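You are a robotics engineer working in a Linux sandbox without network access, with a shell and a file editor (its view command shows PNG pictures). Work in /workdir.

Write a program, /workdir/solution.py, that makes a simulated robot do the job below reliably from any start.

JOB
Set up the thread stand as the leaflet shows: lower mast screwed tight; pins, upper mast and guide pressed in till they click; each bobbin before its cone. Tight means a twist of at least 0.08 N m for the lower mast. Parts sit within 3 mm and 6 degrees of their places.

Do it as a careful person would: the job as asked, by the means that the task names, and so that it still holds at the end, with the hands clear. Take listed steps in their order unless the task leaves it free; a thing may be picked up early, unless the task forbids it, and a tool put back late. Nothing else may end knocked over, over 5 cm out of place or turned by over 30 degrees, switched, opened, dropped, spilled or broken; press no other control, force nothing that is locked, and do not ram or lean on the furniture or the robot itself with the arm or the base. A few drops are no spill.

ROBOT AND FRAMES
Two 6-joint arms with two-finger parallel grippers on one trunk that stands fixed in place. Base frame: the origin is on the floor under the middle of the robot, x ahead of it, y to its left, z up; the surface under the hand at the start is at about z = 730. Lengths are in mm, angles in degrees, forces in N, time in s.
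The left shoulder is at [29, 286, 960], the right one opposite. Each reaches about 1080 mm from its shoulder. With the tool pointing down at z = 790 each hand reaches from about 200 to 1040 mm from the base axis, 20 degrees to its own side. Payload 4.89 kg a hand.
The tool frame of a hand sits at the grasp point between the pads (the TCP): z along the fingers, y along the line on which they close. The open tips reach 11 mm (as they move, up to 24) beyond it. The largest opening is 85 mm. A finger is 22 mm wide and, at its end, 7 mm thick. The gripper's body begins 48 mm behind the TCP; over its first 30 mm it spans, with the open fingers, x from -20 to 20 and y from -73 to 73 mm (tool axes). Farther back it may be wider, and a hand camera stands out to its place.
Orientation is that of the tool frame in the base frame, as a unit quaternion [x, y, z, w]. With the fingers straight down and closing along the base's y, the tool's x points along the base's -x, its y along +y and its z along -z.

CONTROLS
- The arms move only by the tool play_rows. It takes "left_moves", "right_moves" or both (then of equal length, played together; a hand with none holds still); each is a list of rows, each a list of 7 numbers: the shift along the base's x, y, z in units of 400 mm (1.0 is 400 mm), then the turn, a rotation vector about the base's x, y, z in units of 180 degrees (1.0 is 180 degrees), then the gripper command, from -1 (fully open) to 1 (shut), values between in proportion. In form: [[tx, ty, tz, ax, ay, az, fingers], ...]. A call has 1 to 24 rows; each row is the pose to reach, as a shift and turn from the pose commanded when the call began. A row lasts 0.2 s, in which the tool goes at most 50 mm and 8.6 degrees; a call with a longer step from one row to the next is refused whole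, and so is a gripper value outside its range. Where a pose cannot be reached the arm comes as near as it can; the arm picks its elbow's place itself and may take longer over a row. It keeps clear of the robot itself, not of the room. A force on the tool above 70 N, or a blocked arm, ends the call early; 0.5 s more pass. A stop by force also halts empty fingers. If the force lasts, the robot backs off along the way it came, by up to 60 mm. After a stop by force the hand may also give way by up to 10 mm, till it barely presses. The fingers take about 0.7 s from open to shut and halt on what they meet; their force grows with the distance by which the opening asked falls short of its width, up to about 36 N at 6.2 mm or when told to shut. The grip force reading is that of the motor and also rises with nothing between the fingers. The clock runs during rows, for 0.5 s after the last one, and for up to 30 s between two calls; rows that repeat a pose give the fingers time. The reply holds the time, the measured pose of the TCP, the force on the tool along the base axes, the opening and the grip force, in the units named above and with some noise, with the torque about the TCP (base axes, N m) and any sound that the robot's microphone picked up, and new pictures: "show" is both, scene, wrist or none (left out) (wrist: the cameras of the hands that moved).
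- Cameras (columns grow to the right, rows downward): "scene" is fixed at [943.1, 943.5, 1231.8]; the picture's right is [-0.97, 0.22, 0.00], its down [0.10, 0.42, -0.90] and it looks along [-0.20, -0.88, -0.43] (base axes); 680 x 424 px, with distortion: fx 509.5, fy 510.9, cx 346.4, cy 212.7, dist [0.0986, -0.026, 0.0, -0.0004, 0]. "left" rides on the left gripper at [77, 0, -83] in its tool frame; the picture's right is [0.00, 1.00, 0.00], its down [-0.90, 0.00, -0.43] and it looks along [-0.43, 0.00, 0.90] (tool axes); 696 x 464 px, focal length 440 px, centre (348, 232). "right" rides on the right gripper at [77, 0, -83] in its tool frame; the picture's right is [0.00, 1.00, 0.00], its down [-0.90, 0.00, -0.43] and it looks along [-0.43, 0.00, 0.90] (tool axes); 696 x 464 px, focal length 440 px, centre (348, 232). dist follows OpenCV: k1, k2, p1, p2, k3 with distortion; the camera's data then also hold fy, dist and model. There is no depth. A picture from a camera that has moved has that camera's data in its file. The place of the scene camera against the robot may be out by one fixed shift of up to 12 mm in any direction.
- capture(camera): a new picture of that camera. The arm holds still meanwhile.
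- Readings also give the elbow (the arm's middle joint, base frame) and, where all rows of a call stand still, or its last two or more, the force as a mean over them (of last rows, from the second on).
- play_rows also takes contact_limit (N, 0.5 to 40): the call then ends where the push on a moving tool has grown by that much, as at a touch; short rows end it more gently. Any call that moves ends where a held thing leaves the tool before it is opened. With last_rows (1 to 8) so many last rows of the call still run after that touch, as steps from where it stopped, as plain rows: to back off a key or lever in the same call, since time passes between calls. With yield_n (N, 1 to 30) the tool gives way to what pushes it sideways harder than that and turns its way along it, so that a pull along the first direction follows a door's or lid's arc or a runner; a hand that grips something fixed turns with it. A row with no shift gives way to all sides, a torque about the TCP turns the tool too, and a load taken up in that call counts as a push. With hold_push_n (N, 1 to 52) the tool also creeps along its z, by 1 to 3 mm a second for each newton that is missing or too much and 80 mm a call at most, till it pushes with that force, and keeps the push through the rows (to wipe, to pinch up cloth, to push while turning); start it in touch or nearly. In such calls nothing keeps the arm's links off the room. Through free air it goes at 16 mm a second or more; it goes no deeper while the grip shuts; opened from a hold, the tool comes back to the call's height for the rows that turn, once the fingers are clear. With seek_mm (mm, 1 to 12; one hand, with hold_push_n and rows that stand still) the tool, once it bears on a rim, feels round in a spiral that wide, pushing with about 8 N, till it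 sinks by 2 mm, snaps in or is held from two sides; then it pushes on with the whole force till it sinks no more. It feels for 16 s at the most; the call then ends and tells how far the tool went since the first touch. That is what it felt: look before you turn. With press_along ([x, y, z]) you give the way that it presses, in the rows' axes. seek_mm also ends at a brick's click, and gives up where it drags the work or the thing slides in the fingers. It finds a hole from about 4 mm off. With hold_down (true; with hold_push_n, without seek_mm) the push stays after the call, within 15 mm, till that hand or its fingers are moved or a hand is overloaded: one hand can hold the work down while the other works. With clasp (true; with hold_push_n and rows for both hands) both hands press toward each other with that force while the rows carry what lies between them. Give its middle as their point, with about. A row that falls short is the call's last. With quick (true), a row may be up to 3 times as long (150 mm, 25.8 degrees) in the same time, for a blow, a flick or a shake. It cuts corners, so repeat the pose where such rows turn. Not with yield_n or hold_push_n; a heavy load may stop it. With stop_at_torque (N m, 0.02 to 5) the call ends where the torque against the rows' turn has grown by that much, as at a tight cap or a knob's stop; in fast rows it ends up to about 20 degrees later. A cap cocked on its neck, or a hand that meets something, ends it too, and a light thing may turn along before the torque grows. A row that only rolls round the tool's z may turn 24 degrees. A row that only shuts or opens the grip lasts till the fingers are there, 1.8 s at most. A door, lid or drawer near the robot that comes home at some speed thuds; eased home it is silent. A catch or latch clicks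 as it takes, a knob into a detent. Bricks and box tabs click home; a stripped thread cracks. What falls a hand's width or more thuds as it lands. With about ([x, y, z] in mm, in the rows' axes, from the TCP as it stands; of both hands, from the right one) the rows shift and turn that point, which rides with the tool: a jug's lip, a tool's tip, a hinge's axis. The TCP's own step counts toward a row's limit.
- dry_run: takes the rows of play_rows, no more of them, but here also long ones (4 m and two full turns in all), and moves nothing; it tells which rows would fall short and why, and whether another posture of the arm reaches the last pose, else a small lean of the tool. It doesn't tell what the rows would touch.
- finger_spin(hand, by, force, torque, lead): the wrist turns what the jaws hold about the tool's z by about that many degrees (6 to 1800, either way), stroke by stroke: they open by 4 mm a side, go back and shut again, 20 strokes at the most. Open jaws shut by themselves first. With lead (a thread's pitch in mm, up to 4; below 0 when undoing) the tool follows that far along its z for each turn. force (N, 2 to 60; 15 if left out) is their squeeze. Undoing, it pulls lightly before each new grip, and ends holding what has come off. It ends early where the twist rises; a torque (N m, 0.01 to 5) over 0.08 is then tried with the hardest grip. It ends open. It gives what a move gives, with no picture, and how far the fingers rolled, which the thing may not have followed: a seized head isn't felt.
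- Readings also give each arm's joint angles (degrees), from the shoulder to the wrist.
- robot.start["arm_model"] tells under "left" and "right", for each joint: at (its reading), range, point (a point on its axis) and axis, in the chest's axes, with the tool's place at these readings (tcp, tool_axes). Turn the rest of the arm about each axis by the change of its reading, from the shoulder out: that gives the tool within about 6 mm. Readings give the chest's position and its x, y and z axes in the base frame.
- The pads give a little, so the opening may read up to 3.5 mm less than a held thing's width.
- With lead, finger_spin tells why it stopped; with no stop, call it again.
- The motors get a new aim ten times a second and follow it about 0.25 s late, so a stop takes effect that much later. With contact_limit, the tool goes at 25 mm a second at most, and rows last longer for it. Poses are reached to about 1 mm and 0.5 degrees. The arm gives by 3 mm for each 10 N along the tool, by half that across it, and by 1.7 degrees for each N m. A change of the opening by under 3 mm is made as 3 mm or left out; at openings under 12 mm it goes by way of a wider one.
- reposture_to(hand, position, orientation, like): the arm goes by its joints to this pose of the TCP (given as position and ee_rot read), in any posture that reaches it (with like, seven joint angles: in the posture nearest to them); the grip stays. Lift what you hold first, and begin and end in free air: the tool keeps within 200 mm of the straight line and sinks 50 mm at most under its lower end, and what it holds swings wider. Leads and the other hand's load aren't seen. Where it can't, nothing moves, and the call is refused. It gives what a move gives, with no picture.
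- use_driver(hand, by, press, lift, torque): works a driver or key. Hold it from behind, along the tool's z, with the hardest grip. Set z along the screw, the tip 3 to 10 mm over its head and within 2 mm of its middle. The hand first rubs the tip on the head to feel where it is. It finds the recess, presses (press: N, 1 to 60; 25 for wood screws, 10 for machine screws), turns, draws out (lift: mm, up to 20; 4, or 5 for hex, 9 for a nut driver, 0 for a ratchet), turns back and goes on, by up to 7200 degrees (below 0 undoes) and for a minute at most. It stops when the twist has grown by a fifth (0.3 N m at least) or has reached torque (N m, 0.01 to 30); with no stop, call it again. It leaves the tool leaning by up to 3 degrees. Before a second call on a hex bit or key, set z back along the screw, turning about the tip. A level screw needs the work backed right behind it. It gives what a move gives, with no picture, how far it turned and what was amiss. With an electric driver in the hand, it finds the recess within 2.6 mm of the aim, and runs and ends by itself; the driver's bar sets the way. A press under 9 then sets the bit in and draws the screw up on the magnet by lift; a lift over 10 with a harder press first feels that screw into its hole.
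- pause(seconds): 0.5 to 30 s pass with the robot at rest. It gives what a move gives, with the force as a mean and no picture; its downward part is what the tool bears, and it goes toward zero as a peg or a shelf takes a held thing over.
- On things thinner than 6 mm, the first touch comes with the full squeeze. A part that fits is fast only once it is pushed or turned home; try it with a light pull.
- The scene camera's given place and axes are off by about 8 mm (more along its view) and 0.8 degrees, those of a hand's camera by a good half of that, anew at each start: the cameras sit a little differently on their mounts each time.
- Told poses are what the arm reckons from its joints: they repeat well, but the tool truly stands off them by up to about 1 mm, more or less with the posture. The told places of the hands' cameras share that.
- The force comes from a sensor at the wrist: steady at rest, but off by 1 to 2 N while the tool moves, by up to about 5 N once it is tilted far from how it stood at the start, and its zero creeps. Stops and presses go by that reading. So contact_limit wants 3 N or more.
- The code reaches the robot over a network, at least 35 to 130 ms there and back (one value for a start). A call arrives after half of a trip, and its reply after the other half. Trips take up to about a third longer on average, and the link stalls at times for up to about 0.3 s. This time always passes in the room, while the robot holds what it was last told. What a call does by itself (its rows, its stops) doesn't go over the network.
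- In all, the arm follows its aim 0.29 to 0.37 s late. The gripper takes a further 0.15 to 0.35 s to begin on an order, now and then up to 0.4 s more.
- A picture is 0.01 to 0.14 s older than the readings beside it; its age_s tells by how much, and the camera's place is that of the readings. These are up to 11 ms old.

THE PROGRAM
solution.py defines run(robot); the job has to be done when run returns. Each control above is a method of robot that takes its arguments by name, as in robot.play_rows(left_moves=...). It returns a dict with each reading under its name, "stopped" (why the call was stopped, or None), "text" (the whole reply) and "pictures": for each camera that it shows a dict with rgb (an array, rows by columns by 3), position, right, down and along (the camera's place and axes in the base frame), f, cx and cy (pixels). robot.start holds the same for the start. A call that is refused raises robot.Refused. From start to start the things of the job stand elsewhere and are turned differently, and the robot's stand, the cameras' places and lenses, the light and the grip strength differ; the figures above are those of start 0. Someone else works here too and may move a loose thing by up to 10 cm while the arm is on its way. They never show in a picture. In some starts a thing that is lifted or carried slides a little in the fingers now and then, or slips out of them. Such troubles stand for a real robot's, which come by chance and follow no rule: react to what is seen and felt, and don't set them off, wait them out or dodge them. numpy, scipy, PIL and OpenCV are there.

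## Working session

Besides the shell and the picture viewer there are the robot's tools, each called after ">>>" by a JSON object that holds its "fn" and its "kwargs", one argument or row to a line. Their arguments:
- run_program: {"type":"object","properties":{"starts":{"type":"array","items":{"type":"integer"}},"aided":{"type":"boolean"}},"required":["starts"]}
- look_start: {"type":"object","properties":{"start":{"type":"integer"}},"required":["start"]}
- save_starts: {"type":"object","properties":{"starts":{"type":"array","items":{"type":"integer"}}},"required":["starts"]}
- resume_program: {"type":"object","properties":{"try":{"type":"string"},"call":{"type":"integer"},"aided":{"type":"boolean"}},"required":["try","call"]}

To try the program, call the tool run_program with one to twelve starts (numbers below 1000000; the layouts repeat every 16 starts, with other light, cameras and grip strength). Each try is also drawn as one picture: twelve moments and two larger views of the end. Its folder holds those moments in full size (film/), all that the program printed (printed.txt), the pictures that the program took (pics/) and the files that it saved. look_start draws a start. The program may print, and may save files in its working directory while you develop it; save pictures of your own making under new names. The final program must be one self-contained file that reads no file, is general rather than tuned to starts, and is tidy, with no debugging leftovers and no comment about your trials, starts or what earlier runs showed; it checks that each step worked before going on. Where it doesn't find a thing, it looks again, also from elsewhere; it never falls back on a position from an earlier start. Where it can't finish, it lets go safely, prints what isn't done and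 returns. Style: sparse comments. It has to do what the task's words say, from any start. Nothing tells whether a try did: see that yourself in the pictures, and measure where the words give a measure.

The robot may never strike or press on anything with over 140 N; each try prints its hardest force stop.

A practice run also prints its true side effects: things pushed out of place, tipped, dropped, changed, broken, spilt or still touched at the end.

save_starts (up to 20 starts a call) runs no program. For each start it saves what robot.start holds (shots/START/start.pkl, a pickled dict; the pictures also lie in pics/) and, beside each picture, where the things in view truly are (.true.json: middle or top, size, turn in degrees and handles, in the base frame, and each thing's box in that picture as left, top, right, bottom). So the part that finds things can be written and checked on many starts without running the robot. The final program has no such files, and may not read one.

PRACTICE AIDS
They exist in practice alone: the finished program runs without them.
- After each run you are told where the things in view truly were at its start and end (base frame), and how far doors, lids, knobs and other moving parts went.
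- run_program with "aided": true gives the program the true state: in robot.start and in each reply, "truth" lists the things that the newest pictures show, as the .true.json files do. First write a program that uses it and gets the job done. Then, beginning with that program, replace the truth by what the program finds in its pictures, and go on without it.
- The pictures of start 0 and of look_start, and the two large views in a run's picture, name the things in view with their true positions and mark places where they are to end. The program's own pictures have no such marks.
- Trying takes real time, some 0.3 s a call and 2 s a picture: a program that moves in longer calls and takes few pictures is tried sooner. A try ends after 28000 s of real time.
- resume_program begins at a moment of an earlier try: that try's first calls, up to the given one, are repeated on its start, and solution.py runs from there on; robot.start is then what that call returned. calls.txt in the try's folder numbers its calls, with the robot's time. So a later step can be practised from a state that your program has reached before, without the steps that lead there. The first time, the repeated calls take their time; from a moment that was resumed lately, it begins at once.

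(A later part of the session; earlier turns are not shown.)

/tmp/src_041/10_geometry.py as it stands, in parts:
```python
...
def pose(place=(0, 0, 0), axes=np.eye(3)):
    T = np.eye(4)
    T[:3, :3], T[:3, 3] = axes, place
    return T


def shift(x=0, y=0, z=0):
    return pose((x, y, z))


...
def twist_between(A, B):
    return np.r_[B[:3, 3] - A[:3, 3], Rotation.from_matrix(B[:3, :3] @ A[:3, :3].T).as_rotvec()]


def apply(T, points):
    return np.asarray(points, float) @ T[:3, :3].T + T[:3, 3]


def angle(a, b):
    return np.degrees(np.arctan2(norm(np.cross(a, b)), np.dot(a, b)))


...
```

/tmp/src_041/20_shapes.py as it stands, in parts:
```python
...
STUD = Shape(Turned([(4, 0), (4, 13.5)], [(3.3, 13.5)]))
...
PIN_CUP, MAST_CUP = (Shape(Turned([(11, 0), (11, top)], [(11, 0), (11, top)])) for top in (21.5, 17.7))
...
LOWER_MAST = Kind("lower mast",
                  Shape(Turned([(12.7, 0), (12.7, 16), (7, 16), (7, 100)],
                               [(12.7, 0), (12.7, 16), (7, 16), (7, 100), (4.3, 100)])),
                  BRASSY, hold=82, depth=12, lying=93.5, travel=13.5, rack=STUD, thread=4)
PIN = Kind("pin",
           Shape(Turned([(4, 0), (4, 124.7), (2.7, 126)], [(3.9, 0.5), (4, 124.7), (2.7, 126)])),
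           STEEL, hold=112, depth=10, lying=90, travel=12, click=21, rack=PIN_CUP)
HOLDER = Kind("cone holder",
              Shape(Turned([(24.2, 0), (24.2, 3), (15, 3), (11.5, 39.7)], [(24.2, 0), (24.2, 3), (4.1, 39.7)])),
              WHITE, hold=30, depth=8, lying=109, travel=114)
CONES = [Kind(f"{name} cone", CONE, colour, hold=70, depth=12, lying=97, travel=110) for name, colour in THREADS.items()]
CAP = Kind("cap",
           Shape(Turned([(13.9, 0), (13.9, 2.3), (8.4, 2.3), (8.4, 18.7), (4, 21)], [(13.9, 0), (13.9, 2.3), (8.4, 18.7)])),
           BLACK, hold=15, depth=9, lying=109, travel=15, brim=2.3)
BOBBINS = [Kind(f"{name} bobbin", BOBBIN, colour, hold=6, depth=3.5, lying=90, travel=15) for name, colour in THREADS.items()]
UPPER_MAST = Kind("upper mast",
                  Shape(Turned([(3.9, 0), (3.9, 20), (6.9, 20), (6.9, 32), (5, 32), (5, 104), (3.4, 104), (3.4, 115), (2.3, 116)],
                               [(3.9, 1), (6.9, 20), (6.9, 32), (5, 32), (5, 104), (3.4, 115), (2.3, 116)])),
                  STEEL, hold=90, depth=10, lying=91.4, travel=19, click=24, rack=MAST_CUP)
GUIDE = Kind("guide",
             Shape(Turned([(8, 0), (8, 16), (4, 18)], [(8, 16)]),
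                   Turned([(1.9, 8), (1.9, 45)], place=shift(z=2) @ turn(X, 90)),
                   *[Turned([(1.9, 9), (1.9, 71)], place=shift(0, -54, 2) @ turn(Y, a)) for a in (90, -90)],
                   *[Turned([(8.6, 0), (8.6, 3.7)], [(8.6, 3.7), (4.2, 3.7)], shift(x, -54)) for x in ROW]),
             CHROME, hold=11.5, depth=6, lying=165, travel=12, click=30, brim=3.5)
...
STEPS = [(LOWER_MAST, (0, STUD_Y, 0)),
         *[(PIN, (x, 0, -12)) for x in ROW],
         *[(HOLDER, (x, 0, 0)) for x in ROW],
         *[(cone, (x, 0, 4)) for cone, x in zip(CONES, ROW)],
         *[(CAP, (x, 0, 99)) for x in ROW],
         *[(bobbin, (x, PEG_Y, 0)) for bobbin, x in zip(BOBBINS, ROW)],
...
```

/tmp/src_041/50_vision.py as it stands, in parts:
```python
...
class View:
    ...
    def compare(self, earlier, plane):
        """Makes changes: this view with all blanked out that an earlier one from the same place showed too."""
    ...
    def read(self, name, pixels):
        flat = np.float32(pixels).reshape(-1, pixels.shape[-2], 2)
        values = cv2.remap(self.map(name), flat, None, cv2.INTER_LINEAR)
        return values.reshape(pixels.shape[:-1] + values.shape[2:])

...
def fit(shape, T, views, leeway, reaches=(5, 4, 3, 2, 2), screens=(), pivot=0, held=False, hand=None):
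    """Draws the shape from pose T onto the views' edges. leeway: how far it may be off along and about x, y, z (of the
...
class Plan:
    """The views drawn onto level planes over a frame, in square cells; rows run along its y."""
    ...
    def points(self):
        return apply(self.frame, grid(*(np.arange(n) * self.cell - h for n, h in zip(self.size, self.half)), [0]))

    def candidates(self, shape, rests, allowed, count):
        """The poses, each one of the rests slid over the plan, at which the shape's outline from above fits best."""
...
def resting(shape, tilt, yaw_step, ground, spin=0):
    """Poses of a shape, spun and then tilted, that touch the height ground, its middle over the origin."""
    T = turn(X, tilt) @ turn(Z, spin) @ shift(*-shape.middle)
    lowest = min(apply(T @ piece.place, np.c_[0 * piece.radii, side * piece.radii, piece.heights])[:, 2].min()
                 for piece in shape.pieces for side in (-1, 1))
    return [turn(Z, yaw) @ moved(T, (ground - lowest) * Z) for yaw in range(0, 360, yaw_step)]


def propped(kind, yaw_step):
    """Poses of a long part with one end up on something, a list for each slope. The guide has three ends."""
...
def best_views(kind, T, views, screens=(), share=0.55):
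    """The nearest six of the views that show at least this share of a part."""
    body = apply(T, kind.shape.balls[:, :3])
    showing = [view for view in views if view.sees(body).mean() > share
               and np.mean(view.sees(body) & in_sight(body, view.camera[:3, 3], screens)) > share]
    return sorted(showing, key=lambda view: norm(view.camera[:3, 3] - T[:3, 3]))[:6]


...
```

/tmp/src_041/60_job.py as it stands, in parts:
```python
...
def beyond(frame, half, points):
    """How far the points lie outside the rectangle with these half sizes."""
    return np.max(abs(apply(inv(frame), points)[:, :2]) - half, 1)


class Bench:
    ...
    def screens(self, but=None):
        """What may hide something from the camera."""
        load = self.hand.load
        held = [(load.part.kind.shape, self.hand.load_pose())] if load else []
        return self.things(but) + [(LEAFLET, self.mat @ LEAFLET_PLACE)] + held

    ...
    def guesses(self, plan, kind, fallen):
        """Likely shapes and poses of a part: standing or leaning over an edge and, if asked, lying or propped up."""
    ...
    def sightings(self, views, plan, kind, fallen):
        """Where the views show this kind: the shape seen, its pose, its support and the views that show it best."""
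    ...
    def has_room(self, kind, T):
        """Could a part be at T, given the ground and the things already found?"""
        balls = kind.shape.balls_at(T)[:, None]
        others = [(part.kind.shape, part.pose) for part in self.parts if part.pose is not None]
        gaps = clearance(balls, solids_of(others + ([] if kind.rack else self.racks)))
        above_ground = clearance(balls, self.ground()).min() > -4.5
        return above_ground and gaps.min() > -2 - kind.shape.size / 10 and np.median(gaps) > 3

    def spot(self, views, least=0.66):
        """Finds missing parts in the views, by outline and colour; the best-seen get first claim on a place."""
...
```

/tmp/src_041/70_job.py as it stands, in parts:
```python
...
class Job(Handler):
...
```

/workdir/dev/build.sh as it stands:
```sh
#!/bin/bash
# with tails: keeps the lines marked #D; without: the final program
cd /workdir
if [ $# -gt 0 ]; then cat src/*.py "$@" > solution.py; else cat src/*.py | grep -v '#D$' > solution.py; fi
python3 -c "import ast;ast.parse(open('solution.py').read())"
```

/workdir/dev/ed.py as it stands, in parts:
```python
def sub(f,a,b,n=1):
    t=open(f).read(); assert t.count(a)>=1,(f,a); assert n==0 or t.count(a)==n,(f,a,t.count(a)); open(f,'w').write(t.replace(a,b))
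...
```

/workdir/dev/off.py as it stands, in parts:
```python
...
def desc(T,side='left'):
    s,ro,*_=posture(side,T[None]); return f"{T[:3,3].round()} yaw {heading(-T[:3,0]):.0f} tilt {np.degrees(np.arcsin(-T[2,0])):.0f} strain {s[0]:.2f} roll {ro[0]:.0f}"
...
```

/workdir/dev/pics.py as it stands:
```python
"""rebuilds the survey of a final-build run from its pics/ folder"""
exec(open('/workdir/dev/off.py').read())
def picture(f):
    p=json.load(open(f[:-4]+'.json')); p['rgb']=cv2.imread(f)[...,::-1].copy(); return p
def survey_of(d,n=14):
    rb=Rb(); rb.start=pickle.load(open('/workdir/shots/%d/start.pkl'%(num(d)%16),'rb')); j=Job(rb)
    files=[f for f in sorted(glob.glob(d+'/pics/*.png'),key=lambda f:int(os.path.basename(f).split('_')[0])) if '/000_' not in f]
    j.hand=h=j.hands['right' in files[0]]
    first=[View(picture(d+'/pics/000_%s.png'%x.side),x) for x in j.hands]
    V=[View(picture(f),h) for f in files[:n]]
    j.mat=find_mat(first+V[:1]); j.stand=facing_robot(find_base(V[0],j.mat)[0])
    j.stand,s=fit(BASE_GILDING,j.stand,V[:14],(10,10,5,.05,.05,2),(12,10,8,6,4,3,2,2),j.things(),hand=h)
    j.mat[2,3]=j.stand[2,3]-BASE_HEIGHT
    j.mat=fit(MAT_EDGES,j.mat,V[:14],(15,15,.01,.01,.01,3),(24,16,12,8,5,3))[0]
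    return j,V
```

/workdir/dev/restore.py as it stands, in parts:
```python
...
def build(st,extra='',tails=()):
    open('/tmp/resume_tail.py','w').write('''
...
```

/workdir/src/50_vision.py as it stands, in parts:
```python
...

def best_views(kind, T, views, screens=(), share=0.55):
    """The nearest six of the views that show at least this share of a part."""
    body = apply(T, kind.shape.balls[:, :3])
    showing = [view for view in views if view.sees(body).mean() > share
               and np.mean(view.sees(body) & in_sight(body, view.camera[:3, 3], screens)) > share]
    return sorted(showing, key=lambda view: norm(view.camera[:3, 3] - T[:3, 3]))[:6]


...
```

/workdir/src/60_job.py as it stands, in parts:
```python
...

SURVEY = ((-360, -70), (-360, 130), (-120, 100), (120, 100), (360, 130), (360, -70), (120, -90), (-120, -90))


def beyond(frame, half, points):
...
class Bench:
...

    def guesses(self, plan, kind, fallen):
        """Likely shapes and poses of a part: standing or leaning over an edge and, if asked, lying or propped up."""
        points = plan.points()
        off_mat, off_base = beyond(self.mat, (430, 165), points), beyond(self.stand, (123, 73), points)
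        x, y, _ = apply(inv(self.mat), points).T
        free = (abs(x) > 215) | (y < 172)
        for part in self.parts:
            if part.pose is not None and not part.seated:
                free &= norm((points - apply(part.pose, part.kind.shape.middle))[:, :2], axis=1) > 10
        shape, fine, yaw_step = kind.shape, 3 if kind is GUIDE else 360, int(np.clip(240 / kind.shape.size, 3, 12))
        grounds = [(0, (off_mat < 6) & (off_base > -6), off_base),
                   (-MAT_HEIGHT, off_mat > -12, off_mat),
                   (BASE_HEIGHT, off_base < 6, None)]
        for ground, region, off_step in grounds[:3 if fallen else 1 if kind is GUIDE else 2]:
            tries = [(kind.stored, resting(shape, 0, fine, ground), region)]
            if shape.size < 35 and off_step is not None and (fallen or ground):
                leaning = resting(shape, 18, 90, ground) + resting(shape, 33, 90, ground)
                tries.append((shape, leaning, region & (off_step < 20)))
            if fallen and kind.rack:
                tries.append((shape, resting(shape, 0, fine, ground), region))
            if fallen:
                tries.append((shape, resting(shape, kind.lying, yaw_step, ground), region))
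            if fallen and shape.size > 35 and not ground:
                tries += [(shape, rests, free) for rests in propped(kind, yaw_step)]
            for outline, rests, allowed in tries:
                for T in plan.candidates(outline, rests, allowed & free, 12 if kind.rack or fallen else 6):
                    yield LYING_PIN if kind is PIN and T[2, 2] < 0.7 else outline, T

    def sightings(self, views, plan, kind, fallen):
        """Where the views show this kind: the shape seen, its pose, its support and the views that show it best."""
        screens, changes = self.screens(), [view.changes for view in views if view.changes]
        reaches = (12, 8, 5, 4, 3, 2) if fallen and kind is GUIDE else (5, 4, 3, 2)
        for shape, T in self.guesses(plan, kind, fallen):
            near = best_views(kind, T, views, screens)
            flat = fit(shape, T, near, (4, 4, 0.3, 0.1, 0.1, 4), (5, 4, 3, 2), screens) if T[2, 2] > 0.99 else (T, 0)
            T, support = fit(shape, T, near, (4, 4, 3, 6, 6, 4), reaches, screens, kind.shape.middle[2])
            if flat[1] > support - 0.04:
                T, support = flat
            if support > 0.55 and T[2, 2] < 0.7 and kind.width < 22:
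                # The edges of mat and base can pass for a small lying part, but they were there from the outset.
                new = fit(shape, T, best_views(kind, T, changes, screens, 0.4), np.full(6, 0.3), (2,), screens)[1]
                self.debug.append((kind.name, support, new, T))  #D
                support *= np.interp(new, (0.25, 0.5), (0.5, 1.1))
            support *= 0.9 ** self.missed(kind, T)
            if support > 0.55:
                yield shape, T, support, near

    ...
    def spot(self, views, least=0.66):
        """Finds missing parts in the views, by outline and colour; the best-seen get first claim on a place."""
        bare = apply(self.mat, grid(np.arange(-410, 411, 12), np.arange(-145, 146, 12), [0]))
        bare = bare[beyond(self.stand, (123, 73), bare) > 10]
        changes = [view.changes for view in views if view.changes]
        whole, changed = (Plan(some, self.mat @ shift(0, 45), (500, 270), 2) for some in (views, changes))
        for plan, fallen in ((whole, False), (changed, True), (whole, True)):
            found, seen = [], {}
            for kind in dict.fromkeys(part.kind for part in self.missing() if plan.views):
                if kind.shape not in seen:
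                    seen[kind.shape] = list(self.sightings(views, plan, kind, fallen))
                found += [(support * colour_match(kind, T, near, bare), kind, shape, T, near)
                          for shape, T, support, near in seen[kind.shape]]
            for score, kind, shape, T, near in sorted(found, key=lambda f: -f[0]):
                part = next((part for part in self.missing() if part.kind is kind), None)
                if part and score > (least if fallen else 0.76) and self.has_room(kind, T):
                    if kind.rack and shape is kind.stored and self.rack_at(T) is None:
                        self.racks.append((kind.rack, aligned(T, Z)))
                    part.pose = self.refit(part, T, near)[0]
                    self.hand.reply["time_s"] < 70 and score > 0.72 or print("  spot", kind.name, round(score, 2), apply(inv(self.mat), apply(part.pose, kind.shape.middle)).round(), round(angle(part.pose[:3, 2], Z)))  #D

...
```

```bash
cd /workdir && cat /tmp/r214.py; echo ------; cat /tmp/mk214.py; echo -----; sed -n 100,142p runs/041_start220/calls.txt | tr '\n' ';'
```

```text
exec(open('/workdir/dev/pics.py').read())
d='/workdir/runs/037_start214'
j,V=survey_of(d)
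j.first_views=V; j.hand.calibrated=True
j.hand.reply={'time_s':100}
j.spot(V)
h=j.hand
j.parts[0].pose=j.stand@shift(*STEPS[0][1]); j.parts[0].seated=True
pin=min([p for p in j.parts if p.kind is PIN],key=lambda p:p.pose[1,3]); pin.pose=None
W=[View(picture(d+'/pics/%s_left.png'%n),h) for n in '102 105 107 109 111 115 117 119 121 123 126 128 130 132 135 138 140 142 144'.split()]
for w in W[3:]:
    f=min(V,key=lambda v:norm(twist_between(v.tool,w.tool)*np.repeat([1,200],3))); w.compare(f,j.mat)
j.spot(W,0.66)
print('pin',pin.pose[:3,3],pin.pose[:3,2],apply(pin.pose,63*Z))
a,b=[View(picture(d+'/pics/%s_left.png'%n),h) for n in ('148','154')]
T,s=j.refit(pin,pin.pose,[a],(10,8,6,4,3,2)); print('close',s,T[:3,3],T[:3,2])
planned=a.tool@shift(z=STAND_OFF); real=moved(b.tool,-30*Z)
for n,G in (('planned',planned),('real',real)):
    g=inv(T)@G; print(n,desc(G),'tip in part',(g@[0,0,fingertip(8),1])[:3],'z in part',g[:3,2])
pickle.dump((j.mat,j.stand,[(p.pose,p.seated) for p in j.parts],[([STUD,PIN_CUP,MAST_CUP].index(s),R) for s,R in j.racks],T,planned,real,b.tool,j.parts.index(pin)),open('/tmp/s214.pkl','wb'))
------
import sys
exec(open('/tmp/r214.py').read())
import restore
held=len(sys.argv)>1
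st=dict(mat=j.mat,stand=j.stand,racks=[([STUD,PIN_CUP,MAST_CUP].index(s),R) for s,R in j.racks],parts=[(p.pose,p.seated) for p in j.parts],
  mounts={x.side:x.mount for x in j.hands},cal={'left':True,'right':False},fingers={'left':0 if held else 85,'right':85},side='left',reply={},
  first=[dict(side='left',opening=85,picture={**v.picture,'rgb':cv2.imencode('.jpg',v.picture['rgb'],[1,98])[1]}) for v in V])
k=j.parts.index(pin)
extra='''
_b0=Job.get_bearings
def _b1(j):
    _b0(j); p=j.parts[%d]
    if %r:
        j.hand.load=Load(p,np.array(%r),j.hand.opening); p.pose=None
Job.get_bearings=_b1
_d0=Job.do_step
def _d1(j,kind,seat):
    if j.done>=(2 if %r else 2): raise RuntimeError('enough')
    return _d0(j,kind,seat)
Job.do_step=_d1
_l0=Job.loose
Job.loose=lambda j,kind:[p for p in _l0(j,kind) if kind is not PIN or p is j.parts[%d]]
'''%(k,held,(inv(real)@T).tolist(),held,k)
restore.build(st,extra)
-----
100 279.8 s play_rows;101 280.7 s play_rows;102 282.1 s play_rows;103 284.4 s play_rows;104 284.5 s capture;105 290.4 s play_rows;106 291.7 s play_rows;107 291.7 s capture;108 293.1 s play_rows;109 296.7 s play_rows;110 298.2 s play_rows;111 300.6 s play_rows;112 300.6 s capture;113 304.1 s play_rows;114 304.1 s capture;115 306.4 s play_rows;116 308.9 s play_rows;117 310.0 s play_rows;118 315.1 s play_rows;119 317.4 s play_rows;120 318.8 s play_rows;121 321.1 s play_rows;122 321.2 s capture;123 327.6 s play_rows;124 327.7 s capture;125 329.1 s play_rows;126 332.5 s play_rows;127 334.5 s play_rows;128 336.8 s play_rows;129 336.9 s capture;130 338.9 s play_rows;131 340.4 s play_rows;132 343.8 s play_rows;133 343.9 s capture;134 346.2 s play_rows;135 346.3 s capture;136 348.5 s play_rows;137 348.6 s capture;138 354.8 s play_rows;139 356.3 s play_rows;140 356.4 s capture;141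 360.0 s play_rows;142 360.0 s capture;
```

```bash
cd /workdir && export OMP_NUM_THREADS=1 && cat > /tmp/r220.py <<'EOF'
exec(open('/workdir/dev/pics.py').read())
d='/workdir/runs/041_start220'
j,V=survey_of(d)
j.first_views=V; j.hand.calibrated=True
j.hand.reply={'time_s':100}
j.spot(V)
h=j.hand
for k in range(4): j.parts[k].pose=j.stand@shift(*STEPS[k][1]); j.parts[k].seated=True
holder=min([p for p in j.parts if p.kind is HOLDER],key=lambda p:norm(p.pose[:2,3]-[540,797])); holder.pose=None
files=[f for f in sorted(glob.glob(d+'/pics/*.png'),key=lambda f:int(os.path.basename(f).split('_')[0])) if '/000_' not in f]
def number(f): return int(os.path.basename(f).split('_')[0])
def views_of(a,b):
    W=[]
    for f in files:
        if a<=number(f)<=b:
            w=View(picture(f),h); w.n=number(f); W.append(w)
            g=min(V,key=lambda v:norm(twist_between(v.tool,w.tool)*np.repeat([1,200],3)))
            if norm(twist_between(g.tool,w.tool)*np.repeat([1,200],3))<8: w.compare(g,j.mat)
    return W
EOF
cat > /tmp/w2.py <<'EOF'
exec(open('/tmp/r220.py').read())
W=views_of(150,235); print([(w.n,bool(w.changes)) for w in W])
for k in (HOLDER,CAP,BOBBINS[0],CONES[0],PIN,LOWER_MAST,UPPER_MAST): print(k.name,k.shape.size,k.shape.middle)
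W=views_of(159,199)
P=np.array([584,742,769.])
changes=[v.changes for v in W if v.changes]
for some in (changes,W):
    plan=Plan(some,j.mat@shift(0,45),(500,270),2); pts=plan.points(); region=beyond(j.mat,(430,165),pts)<6
    for tilts in ([15],[30],[45],[60],range(15,181,15)):
      for ys in (15,30):
        t=time.process_time()
        C=plan.candidates(HOLDER.shape,[T for tilt in tilts for T in resting(HOLDER.shape,tilt,ys,0)],region,30); t=time.process_time()-t
        out=[]
        for k,T in enumerate(C):
            if norm(apply(T,HOLDER.shape.middle)-P)<25:
                near=best_views(HOLDER,T,W,j.screens())
                F,s=fit(HOLDER.shape,T,near,(4,4,3,6,6,4),(5,4,3,2),j.screens(),HOLDER.shape.middle[2])
                F2,s2=fit(HOLDER.shape,T,near,(4,4,4,10,10,4),(8,5,4,3,2),j.screens(),HOLDER.shape.middle[2])
                out.append((k,round(angle(T[:3,2],Z)),round(s,2),round(angle(F[:3,2],Z)),round(s2,2),round(angle(F2[:3,2],Z)),apply(F2,20*Z).round().tolist(),j.has_room(HOLDER,F2)))
        print(tilts,ys,'%.1fs'%t,out)
EOF
python3 /tmp/w2.py 2>&1 | grep -v "  spot" | sed 's/np.float64//g; s/np.//g'
```

```text
[(150, False), (155, False), (159, False), (162, False), (164, False), (167, True), (169, True), (171, True), (174, True), (176, True), (178, True), (180, True), (182, True), (184, True), (188, True), (190, True), (192, True), (194, True), (196, True), (199, False), (201, False), (203, False), (205, False), (207, False), (209, False), (211, True), (213, True), (216, False), (218, False), (220, False), (222, False), (224, False), (226, False), (228, False), (230, False), (233, False)]
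cone holder 28.905166593751144 [-0.   -0.   16.39]
cap 17.481019420407563 [ 0.    0.   10.68]
red bobbin 10.233429338840605 [-0.  -0.   5.6]
red cone 63.91649897145091 [-0.   -0.   59.29]
pin 70.22500000000001 [ 0.    0.   70.23]
lower mast 77.29411764705883 [ 0.   -0.   22.71]
upper mast 61.404761904761905 [ 0.   0.  61.4]
[15] 15 0.8s [(3, 15, (0.53), 24, (0.66), 29, [584.0, 740.0, 771.0], True_), (4, 15, (0.49), 17, (0.48), 19, [594.0, 728.0, 767.0], False_)]
[15] 30 0.1s [(3, 15, (0.53), 24, (0.66), 29, [584.0, 740.0, 771.0], True_), (4, 15, (0.49), 17, (0.48), 19, [594.0, 728.0, 767.0], False_)]
[30] 15 0.6s [(1, 30, (0.84), 39, (0.84), 39, [583.0, 742.0, 770.0], True_)]
[30] 30 0.1s [(1, 30, (0.84), 39, (0.84), 39, [583.0, 742.0, 770.0], True_)]
[45] 15 0.6s [(0, 45, (0.84), 39, (0.84), 39, [583.0, 742.0, 770.0], True_)]
[45] 30 0.1s [(0, 45, (0.84), 39, (0.84), 39, [583.0, 742.0, 770.0], True_)]
[60] 15 0.1s [(0, 60, (0.55), 55, (0.75), 42, [583.0, 741.0, 770.0], True_)]
[60] 30 0.1s [(0, 60, (0.55), 55, (0.75), 42, [583.0, 741.0, 770.0], True_)]
range(15, 181, 15) 15 1.8s [(3, 30, (0.84), 39, (0.84), 39, [583.0, 742.0, 770.0], True_)]
range(15, 181, 15) 30 0.8s [(3, 30, (0.84), 39, (0.84), 39, [583.0, 742.0, 770.0], True_)]
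[15] 15 0.8s [(5, 15, (0.48), 17, (0.52), 17, [586.0, 735.0, 764.0], False_), (6, 15, (0.49), 18, (0.5), 20, [581.0, 747.0, 765.0], True_), (15, 15, (0.42), 15, (0.4), 13, [603.0, 752.0, 766.0], False_)]
[15] 30 0.1s [(5, 15, (0.48), 17, (0.48), 19, [586.0, 727.0, 765.0], False_), (8, 15, (0.44), 15, (0.44), 16, [585.0, 746.0, 765.0], True_)]
[30] 15 0.8s [(0, 30, (0.84), 39, (0.84), 39, [583.0, 742.0, 770.0], True_), (5, 30, (0.45), 30, (0.42), 29, [585.0, 754.0, 768.0], True_), (10, 30, (0.35), 26, (0.37), 25, [603.0, 753.0, 767.0], False_)]
[30] 30 0.1s [(0, 30, (0.84), 39, (0.84), 39, [583.0, 742.0, 770.0], True_), (9, 30, (0.35), 26, (0.37), 25, [603.0, 753.0, 767.0], False_)]
[45] 15 0.7s [(0, 45, (0.84), 39, (0.84), 39, [583.0, 742.0, 770.0], True_)]
[45] 30 0.1s [(0, 45, (0.84), 39, (0.84), 39, [583.0, 742.0, 770.0], True_)]
[60] 15 0.2s [(0, 60, (0.62), 48, (0.84), 39, [583.0, 742.0, 770.0], True_), (11, 60, (0.35), 59, (0.34), 61, [601.0, 758.0, 772.0], False_)]
[60] 30 0.1s [(0, 60, (0.62), 48, (0.84), 39, [583.0, 742.0, 770.0], True_), (9, 60, (0.35), 59, (0.34), 61, [601.0, 758.0, 772.0], False_)]
range(15, 181, 15) 15 2.3s [(0, 30, (0.84), 39, (0.84), 39, [583.0, 742.0, 770.0], True_), (14, 30, (0.45), 30, (0.42), 29, [585.0, 754.0, 768.0], True_)]
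range(15, 181, 15) 30 0.7s [(0, 30, (0.84), 39, (0.84), 39, [583.0, 742.0, 770.0], True_)]
```

```bash
cd /workdir && export OMP_NUM_THREADS=1 && cat dev/ed.py && cat > /tmp/e2.py <<'EOF'
exec(open('/workdir/dev/ed.py').read())
sub(B,'''(120, -90), (-120, -90))
''','''(120, -90), (-120, -90))
UPRIGHT, FALLEN, ASKEW = range(3)
''')
sub(B,'''    def guesses(self, plan, kind, fallen):
        """Likely shapes and poses of a part: standing or leaning over an edge and, if asked, lying or propped up."""
''','''    def guesses(self, plan, kind, lie):
        """Likely shapes and poses of a part: upright or leaning over an edge; also lying or propped up; or at any tilt."""
''')
sub(B,'''        for ground, region, off_step in grounds[:3 if fallen else 1 if kind is GUIDE else 2]:
''','''        fallen = lie != UPRIGHT
        for ground, region, off_step in grounds[:3 if fallen else 1 if kind is GUIDE else 2]:
''')
sub(B,'''                tries += [(shape, rests, free) for rests in propped(kind, yaw_step)]
''','''                tries += [(shape, rests, free) for rests in propped(kind, yaw_step)]
            if lie == ASKEW:
                tries = [(shape, rests, region) for rests in tilted(shape, ground)]
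''')
sub(B,'''    def sightings(self, views, plan, kind, fallen):''','''    def sightings(self, views, plan, kind, lie):''')
sub(B,'''if fallen and kind is GUIDE else (5, 4, 3, 2)
        for shape, T in self.guesses(plan, kind, fallen):''','''if lie != UPRIGHT and kind is GUIDE else (5, 4, 3, 2)
        for shape, T in self.guesses(plan, kind, lie):''')
sub(B,'''            if support > 0.55 and T[2, 2] < 0.7 and kind.width < 22:
                # The edges of mat and base can pass for a small lying part, but they were there from the outset.''','''            if support > 0.55 and (lie == ASKEW or T[2, 2] < 0.7 and kind.width < 22):
                # The edges of mat and base can pass for such a part, but they were there from the outset.''')
sub(B,'''        for plan, fallen in ((whole, False), (changed, True), (whole, True)):''','''        for plan, lie in ((whole, UPRIGHT), (changed, FALLEN), (whole, FALLEN), (changed, ASKEW)):''')
sub(B,'''self.sightings(views, plan, kind, fallen))''','''self.sightings(views, plan, kind, lie))''')
sub(B,'''score > (least if fallen else 0.76)''','''score > (0.76 if lie == UPRIGHT else least)''')
sub(V,'''def best_views(''','''def tilted(shape, ground):
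    """Poses of a shape at all tilts, in two lists: those with its top up, and the rest."""
    step, yaw_step = (15, 30) if shape.size < 35 else (10, 10)
    return [[T for tilt in range(low + step, low + 91, step) for T in resting(shape, tilt, yaw_step, ground)] for low in (0, 90)]


def best_views(''')
EOF
python3 /tmp/e2.py && cat > /tmp/w3.py <<'EOF'
exec(open('/tmp/r220.py').read())
W=views_of(159,199); j.debug=[]
t=time.process_time(); j.spot(W); print(time.process_time()-t,holder.pose)
for n,s,new,T in j.debug: print(n,round(s,2),round(new,2),T[:3,3].round(),round(angle(T[:3,2],Z)))
place=j.stand@shift(*STEPS[4][1])
c,ch=j.plan([holder],place,HOLDER.travel); print(c, ch and desc(holder.pose@ch[2]))
# false sightings: every kind declared missing while it is out of sight
for kind in (CAP,BOBBINS[0],BOBBINS[1],BOBBINS[2],CONES[1],PIN,UPPER_MAST,GUIDE,HOLDER):
    changes=[v.changes for v in W if v.changes]; plan=Plan(changes,j.mat@shift(0,45),(500,270),2)
    t=time.process_time(); S=list(j.sightings(W,plan,kind,ASKEW)); print(kind.name,'%.0fs'%(time.process_time()-t),[(round(s,2),apply(inv(j.mat),T[:3,3]).round().tolist(),j.has_room(kind,T)) for _,T,s,_ in S])
EOF
python3 /tmp/w3.py 2>&1 | tail -32 | sed 's/np.float64//g; s/np\.//g' | cut -c1-400
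```

```text
def sub(f,a,b,n=1):
    t=open(f).read(); assert t.count(a)>=1,(f,a); assert n==0 or t.count(a)==n,(f,a,t.count(a)); open(f,'w').write(t.replace(a,b))
G,S,A,R,V,B,J=['/workdir/src/%s.py'%s for s in ('10_geometry','20_shapes','30_arm','40_room','50_vision','60_job','70_job')]
  spot pin 0.92 [-197.  116.   70.] 0
  spot lower mast 0.92 [274. 109.  23.] 0
  spot cap 0.91 [ 153. -123.   11.] 0
  spot teal cone 0.91 [-190.   25.   60.] 0
  spot cap 0.9 [  18. -151.   11.] 0
  spot cream bobbin 0.89 [94. 91.  6.] 0
  spot red cone 0.89 [393. 123.  60.] 0
  spot cone holder 0.88 [-184.  -50.   17.] 0
  spot cone holder 0.88 [-280.   56.   17.] 0
  spot cream cone 0.87 [-313. -129.   59.] 0
  spot teal bobbin 0.87 [137. 132.   6.] 0
  spot cap 0.85 [307. 172.   8.] 37
  spot pin 0.85 [-306.  116.   70.] 0
  spot pin 0.84 [-252.  116.   70.] 0
  spot guide 0.83 [295. -65.   5.] 0
  spot cone holder 0.83 [-364.  -56.   17.] 0
  spot upper mast 0.8 [328.  99.  61.] 0
  spot cone holder 0.9 [-82. -25.  33.] 0
8.854356941999999 [[  0.01   1.     0.   459.73]
 [ -1.     0.01   0.   598.7 ]
 [  0.    -0.     1.   754.71]
 [  0.     0.     0.     1.  ]]
1.9 [453. 606. 797.] yaw -45 tilt 40 strain 0.00 roll -115
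cap 9s [((0.64), [-217.0, 115.0, 22.0], True_), ((0.62), [-204.0, 113.0, 16.0], False_)]
red bobbin 6s [((0.6), [-86.0, -34.0, 32.0], False_)]
cream bobbin 7s [((0.6), [-86.0, -34.0, 32.0], False_)]
teal bobbin 5s [((0.6), [-86.0, -34.0, 32.0], False_)]
cream cone 22s []
pin 22s []
upper mast 24s []
guide 30s []
cone holder 8s [((0.93), [-214.0, 106.0, 16.0], True_)]
```

```bash
cd /workdir && export OMP_NUM_THREADS=1 && cat > /tmp/mk220.py <<'EOF'
exec(open('/tmp/r220.py').read())
import restore
A=min([p for p in j.parts if p.kind is HOLDER and p.pose is not None],key=lambda p:norm(p.pose[:2,3]-[435,700])); A.pose=j.stand@shift(*STEPS[4][1]); A.seated=True
st=dict(mat=j.mat,stand=j.stand,racks=[([STUD,PIN_CUP,MAST_CUP].index(s),R) for s,R in j.racks],parts=[(p.pose,p.seated) for p in j.parts],
  mounts={x.side:x.mount for x in j.hands},cal={'left':True,'right':False},fingers={'left':85,'right':85},side='left',reply={},
  first=[dict(side='left',opening=85,picture={**v.picture,'rgb':cv2.imencode('.jpg',v.picture['rgb'],[1,98])[1]}) for v in V])
k=j.parts.index(holder)
extra='''
_b0=Job.get_bearings
def _b1(j):
    _b0(j); j.misses.append(np.array([520,760,740.]))
Job.get_bearings=_b1
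_d0=Job.do_step
def _d1(j,kind,seat):
    if j.done>=6: raise RuntimeError('enough')
    return _d0(j,kind,seat)
Job.do_step=_d1
_l0=Job.loose
Job.loose=lambda j,kind:[p for p in _l0(j,kind) if kind is not HOLDER or p is j.parts[%d]]
'''%k
restore.build(st,extra)
EOF
python3 /tmp/mk220.py | tail -1; sed -n 193,198p runs/041_start220/calls.txt
```

```text
  spot upper mast 0.8 [328.  99.  61.] 0
193 465.4 s capture
194 467.8 s play_rows
195 467.8 s capture
196 470.4 s play_rows
197 470.5 s capture
198 473.1 s play_rows
```

>>> {"fn": "resume_program", "kwargs": {
  "try": "041_start220",
  "call": 195
}}

```text
start 220: the program ran to its end; ended at 593 s after 55 calls; force stops 0; side effects: none; picture: runs/042_start220/film.png
truly, at the start (base frame, mm): stand base middle [461.0, 519.0, 754.0], turned -90.0 degrees; cone holder middle [435.0, 700.0, 759.0], turned -90.0 degrees; red thread cone middle [612.0, 124.0, 786.0], turned -150.0 degrees; spool cap middle [660.0, 211.0, 747.0], turned 99.0 degrees; red wound bobbin middle [591.0, 589.0, 745.0], turned -90.0 degrees; cone holder middle [428.0, 880.0, 759.0], turned -74.0 degrees; cream thread cone middle [355.0, 829.0, 786.0], turned -96.0 degrees; spool cap middle [365.0, 363.0, 749.0], turned -144.0 degrees; cream wound bobbin middle [578.0, 423.0, 745.0], turned -18.0 degrees; cone holder middle [540.0, 797.0, 759.0], turned -180.0 degrees; teal thread cone middle [509.0, 707.0, 786.0], turned 169.0 degrees; spool cap middle [335.0, 498.0, 749.0], turned 149.0 degrees; teal wound bobbin middle [619.0, 380.0, 745.0], turned 120.0 degrees; spool pin middle [600.0, 824.0, 802.0], turned -90.0 degrees; spool pin middle [600.0, 769.0, 802.0], turned -90.0 degrees; spool pin middle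 [600.0, 714.0, 802.0], turned -90.0 degrees
truly, at the end (base frame, mm): stand base middle [461.0, 518.0, 754.0], turned -90.0 degrees; cone holder middle [461.0, 598.0, 775.0], turned -104.0 degrees; red thread cone middle [612.0, 124.0, 786.0], turned -150.0 degrees; spool cap middle [660.0, 211.0, 747.0], turned 100.0 degrees; red wound bobbin middle [591.0, 589.0, 745.0], turned -90.0 degrees; cone holder middle [428.0, 880.0, 759.0], turned -74.0 degrees; cream thread cone middle [355.0, 829.0, 786.0], turned -96.0 degrees; spool cap middle [365.0, 363.0, 749.0], turned -144.0 degrees; cream wound bobbin middle [578.0, 423.0, 745.0], turned -18.0 degrees; cone holder middle [462.0, 518.0, 775.0], turned -58.0 degrees; teal thread cone middle [509.0, 707.0, 786.0], turned 169.0 degrees; spool cap middle [335.0, 498.0, 749.0], turned 149.0 degrees; teal wound bobbin middle [619.0, 380.0, 745.0], turned 120.0 degrees; spool pin middle [462.0, 438.0, 806.0], turned -120.0 degrees; spool pin middle [461.0, 518.0, 806.0], turned -105.0 degrees; spool pin middle [461.0, 599.0, 806.0], turned -90.0 degrees
 [v0 c2] [v1 c4] [v2 c6] [v3 c8] [v4 c10] [v5 c12] [v6 c14] [v7 c16] [v8 c18] [v9 c20] [v10 c22] [v11 c24] [v12 c27] [v13 c29] [v14 c31] [v15 c33] [v16 c35]  spot cone holder 0.93 [-223.  100.   29.] 39
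   lying cone holder 0.84 new 0.87 [-214.  106.   16.] 39
   lying cone holder 0.70 new 0.64 [-82. -25.  18.] 11
plan cone holder left cost 0 tilt -30 tip 23.1 [v17 c38] close 0.95 [ 0.7 -0.  -1.5] 0.1 grip 26.4/26.4 36N
 [v18 c43] [v19 c46] hand 0.81 0.81 [ 0.2 -0.2 -0.1] 0.1   stand 0.95/0.63 [-0.2 -0.2 -0.1]  lean 0.92 [ 1.4  1.8 -0. ]  sunk 7.7 [ 0.4 -0. ]  left 0.4 [-1.0, -0.9, -0.3] [v20 c54] seat 0.92 [ 0.4  0.3 -0. ]  OK t 588
Stopped: enough. Not done: cone holder, red cone, cream cone, teal cone, cap, cap, cap, red bobbin, cream bobbin, teal bobbin, upper mast, guide
real 140 s, cpu 27 s
```

```bash
cd /workdir; cat dev/slip.py; sed -n 50,80p dev/rec.py; ls runs | grep -E "^03[13]"; grep -h "SABOT\|DROP" runs/039*/printed.txt | cut -c1-160 | head -30
```

```text
# ---- dev tail: lets some parts fall on their way, to practise the recovery
_DR={}
TRIES=6
_ins=Job.insert
def _ins2(j,seat):
    hand=j.hand
    if not _DR:
        rng=np.random.default_rng(int(j.robot.start['pictures']['left']['rgb'].sum())); _DR['rng']=rng
        _DR['steps']={int(rng.choice(s)) for s in DROPS}; print('DROPS',_DR['steps'])
    if j.done in _DR['steps']:
        _DR['steps'].discard(j.done); rng=_DR['rng']; load=hand.load; place=j.stand@seat; travel=load.part.kind.travel
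        tool=j.tool_at(place,travel)
        poses=route(hand,j.sighting(moved(tool,(travel+10)*Z),place[:3,3]+travel*Z),j.ground()+j.obstacles(hand),0)
        far=[norm(T[:3,3]-hand.aim[:3,3]) for T in poses]
        n=int(np.searchsorted(np.maximum.accumulate(far),rng.uniform(*FAR)))+1
        hand.play(poses[:min(n,len(poses)-2)])
        print(' DROP',load.part.kind.name,apply(inv(j.mat),hand.load_pose()[:3,3]).round())
        hand.set_fingers(load.width+10); hand.play([hand.aim]*2)
        raise Lost('dropped on purpose')
    return _ins(j,seat)
Job.insert=_ins2
_asm=Job.assemble
def _asm2(j):
    while j.done<18:
        try: _asm(j)
        except Lost as e:
            print('SKIP',e)
            if j.done in (0,1,2,3,16,17): raise
            if j.hand.load: j.get_rid()
            kind=STEPS[j.done][0]; p=min((p for p in j.parts if p.kind is kind and not p.seated),key=lambda p:p.pose is not None)
            p.seated=True
            if p.pose is None: p.pose=j.mat@shift(0,0,-300)
Job.assemble=_asm2
DROPS=[(0,1,2,3),(7,8,9),(16,17)]
FAR=(20,200)
        _STATES.append(dict(call=len(j.robot.log),side=j.hand.side,stand=j.stand,parts=[(p.pose,p.seated) for p in j.parts],racks=[([STUD,PIN_CUP,MAST_CUP].index(s),T) for s,T in j.racks],mat=j.mat,
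            mounts={h.side:h.mount for h in j.hands},cal={h.side:h.calibrated for h in j.hands},fingers={h.side:h.fingers for h in j.hands}))
    return _do(j,kind,seat)
Job.do_step=_do2
def run(robot):
    r=_Rec(robot); t=_time.time()
    try: _run(r)
    finally:
        j=_JOB[0]
        log=[(n,k,{a:b for a,b in o.items() if a!='pictures'}) for n,k,o in r.log]
        _pk.dump(dict(spots=_SPOTS,first=_FIRST,states=_STATES,views=_VIEWS,log=log,start=robot.start,mounts={h.side:h.mount for h in j.hands},mat=j.mat,stand=j.stand),open('rec.pkl','wb'))
        print('real %.0f s, cpu %.0f s'%(_time.time()-t,_time.process_time()))
031_start114
031_start115
031_start116
031_start117
031_start119
031_start120
033_start114
033_start115
033_start116
033_start117
033_start119
033_start120
 [v15 c36]DROPS {0, 2, 12}
 DROP lower mast [83. 79. 36.]
 [v29 c94] DROP pin [-193.   79.   51.]
 [v92 c315] DROP cap [ 66.   2. 135.]
 [v15 c36]DROPS {0, 11, 3}
 DROP lower mast [113.  67.  36.]
 [v33 c110] DROP pin [-141.   35.  151.]
 [v70 c263] DROP cap [  2. -38. 161.]
 [v15 c37]DROPS {2, 13, 6}
 [v24 c80] DROP pin [-164.   74.   51.]
 [v68 c249] DROP cone holder [-123.   36.  102.]
 [v104 c401] DROP red bobbin [-153.   73.   92.]
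 [v15 c37]DROPS {0, 3, 12}
 DROP lower mast [124.  74.  35.]
 [v33 c109] DROP pin [-98. 151.  51.]
 [v111 c371] DROP cap [ 77. -40. 160.]
 [v15 c36]DROPS {2, 13, 6}
 [v24 c77] DROP pin [-120.   31.   51.]
 [v59 c192] DROP cone holder [ 18. -56. 156.]
 [v103 c361] DROP red bobbin [-16.  -1. 155.]
 [v15 c37]DROPS {1, 4, 12}
 [v20 c62] DROP pin [-168.   85.   30.]
 [v51 c159] DROP cone holder [-236.   74.  116.]
 [v129 c413] DROP cap [ 85. -37. 160.]
```

```bash
cd /workdir && sed -i 's/^DROPS=.*/DROPS=[(4,5,6),(7,8,9),(10,11,12,13,14,15),(16,17)]/; s/^TRIES=6/TRIES=5/' dev/slip.py && dev/build.sh dev/rec.py dev/slip.py
```

```text
(no output)
```

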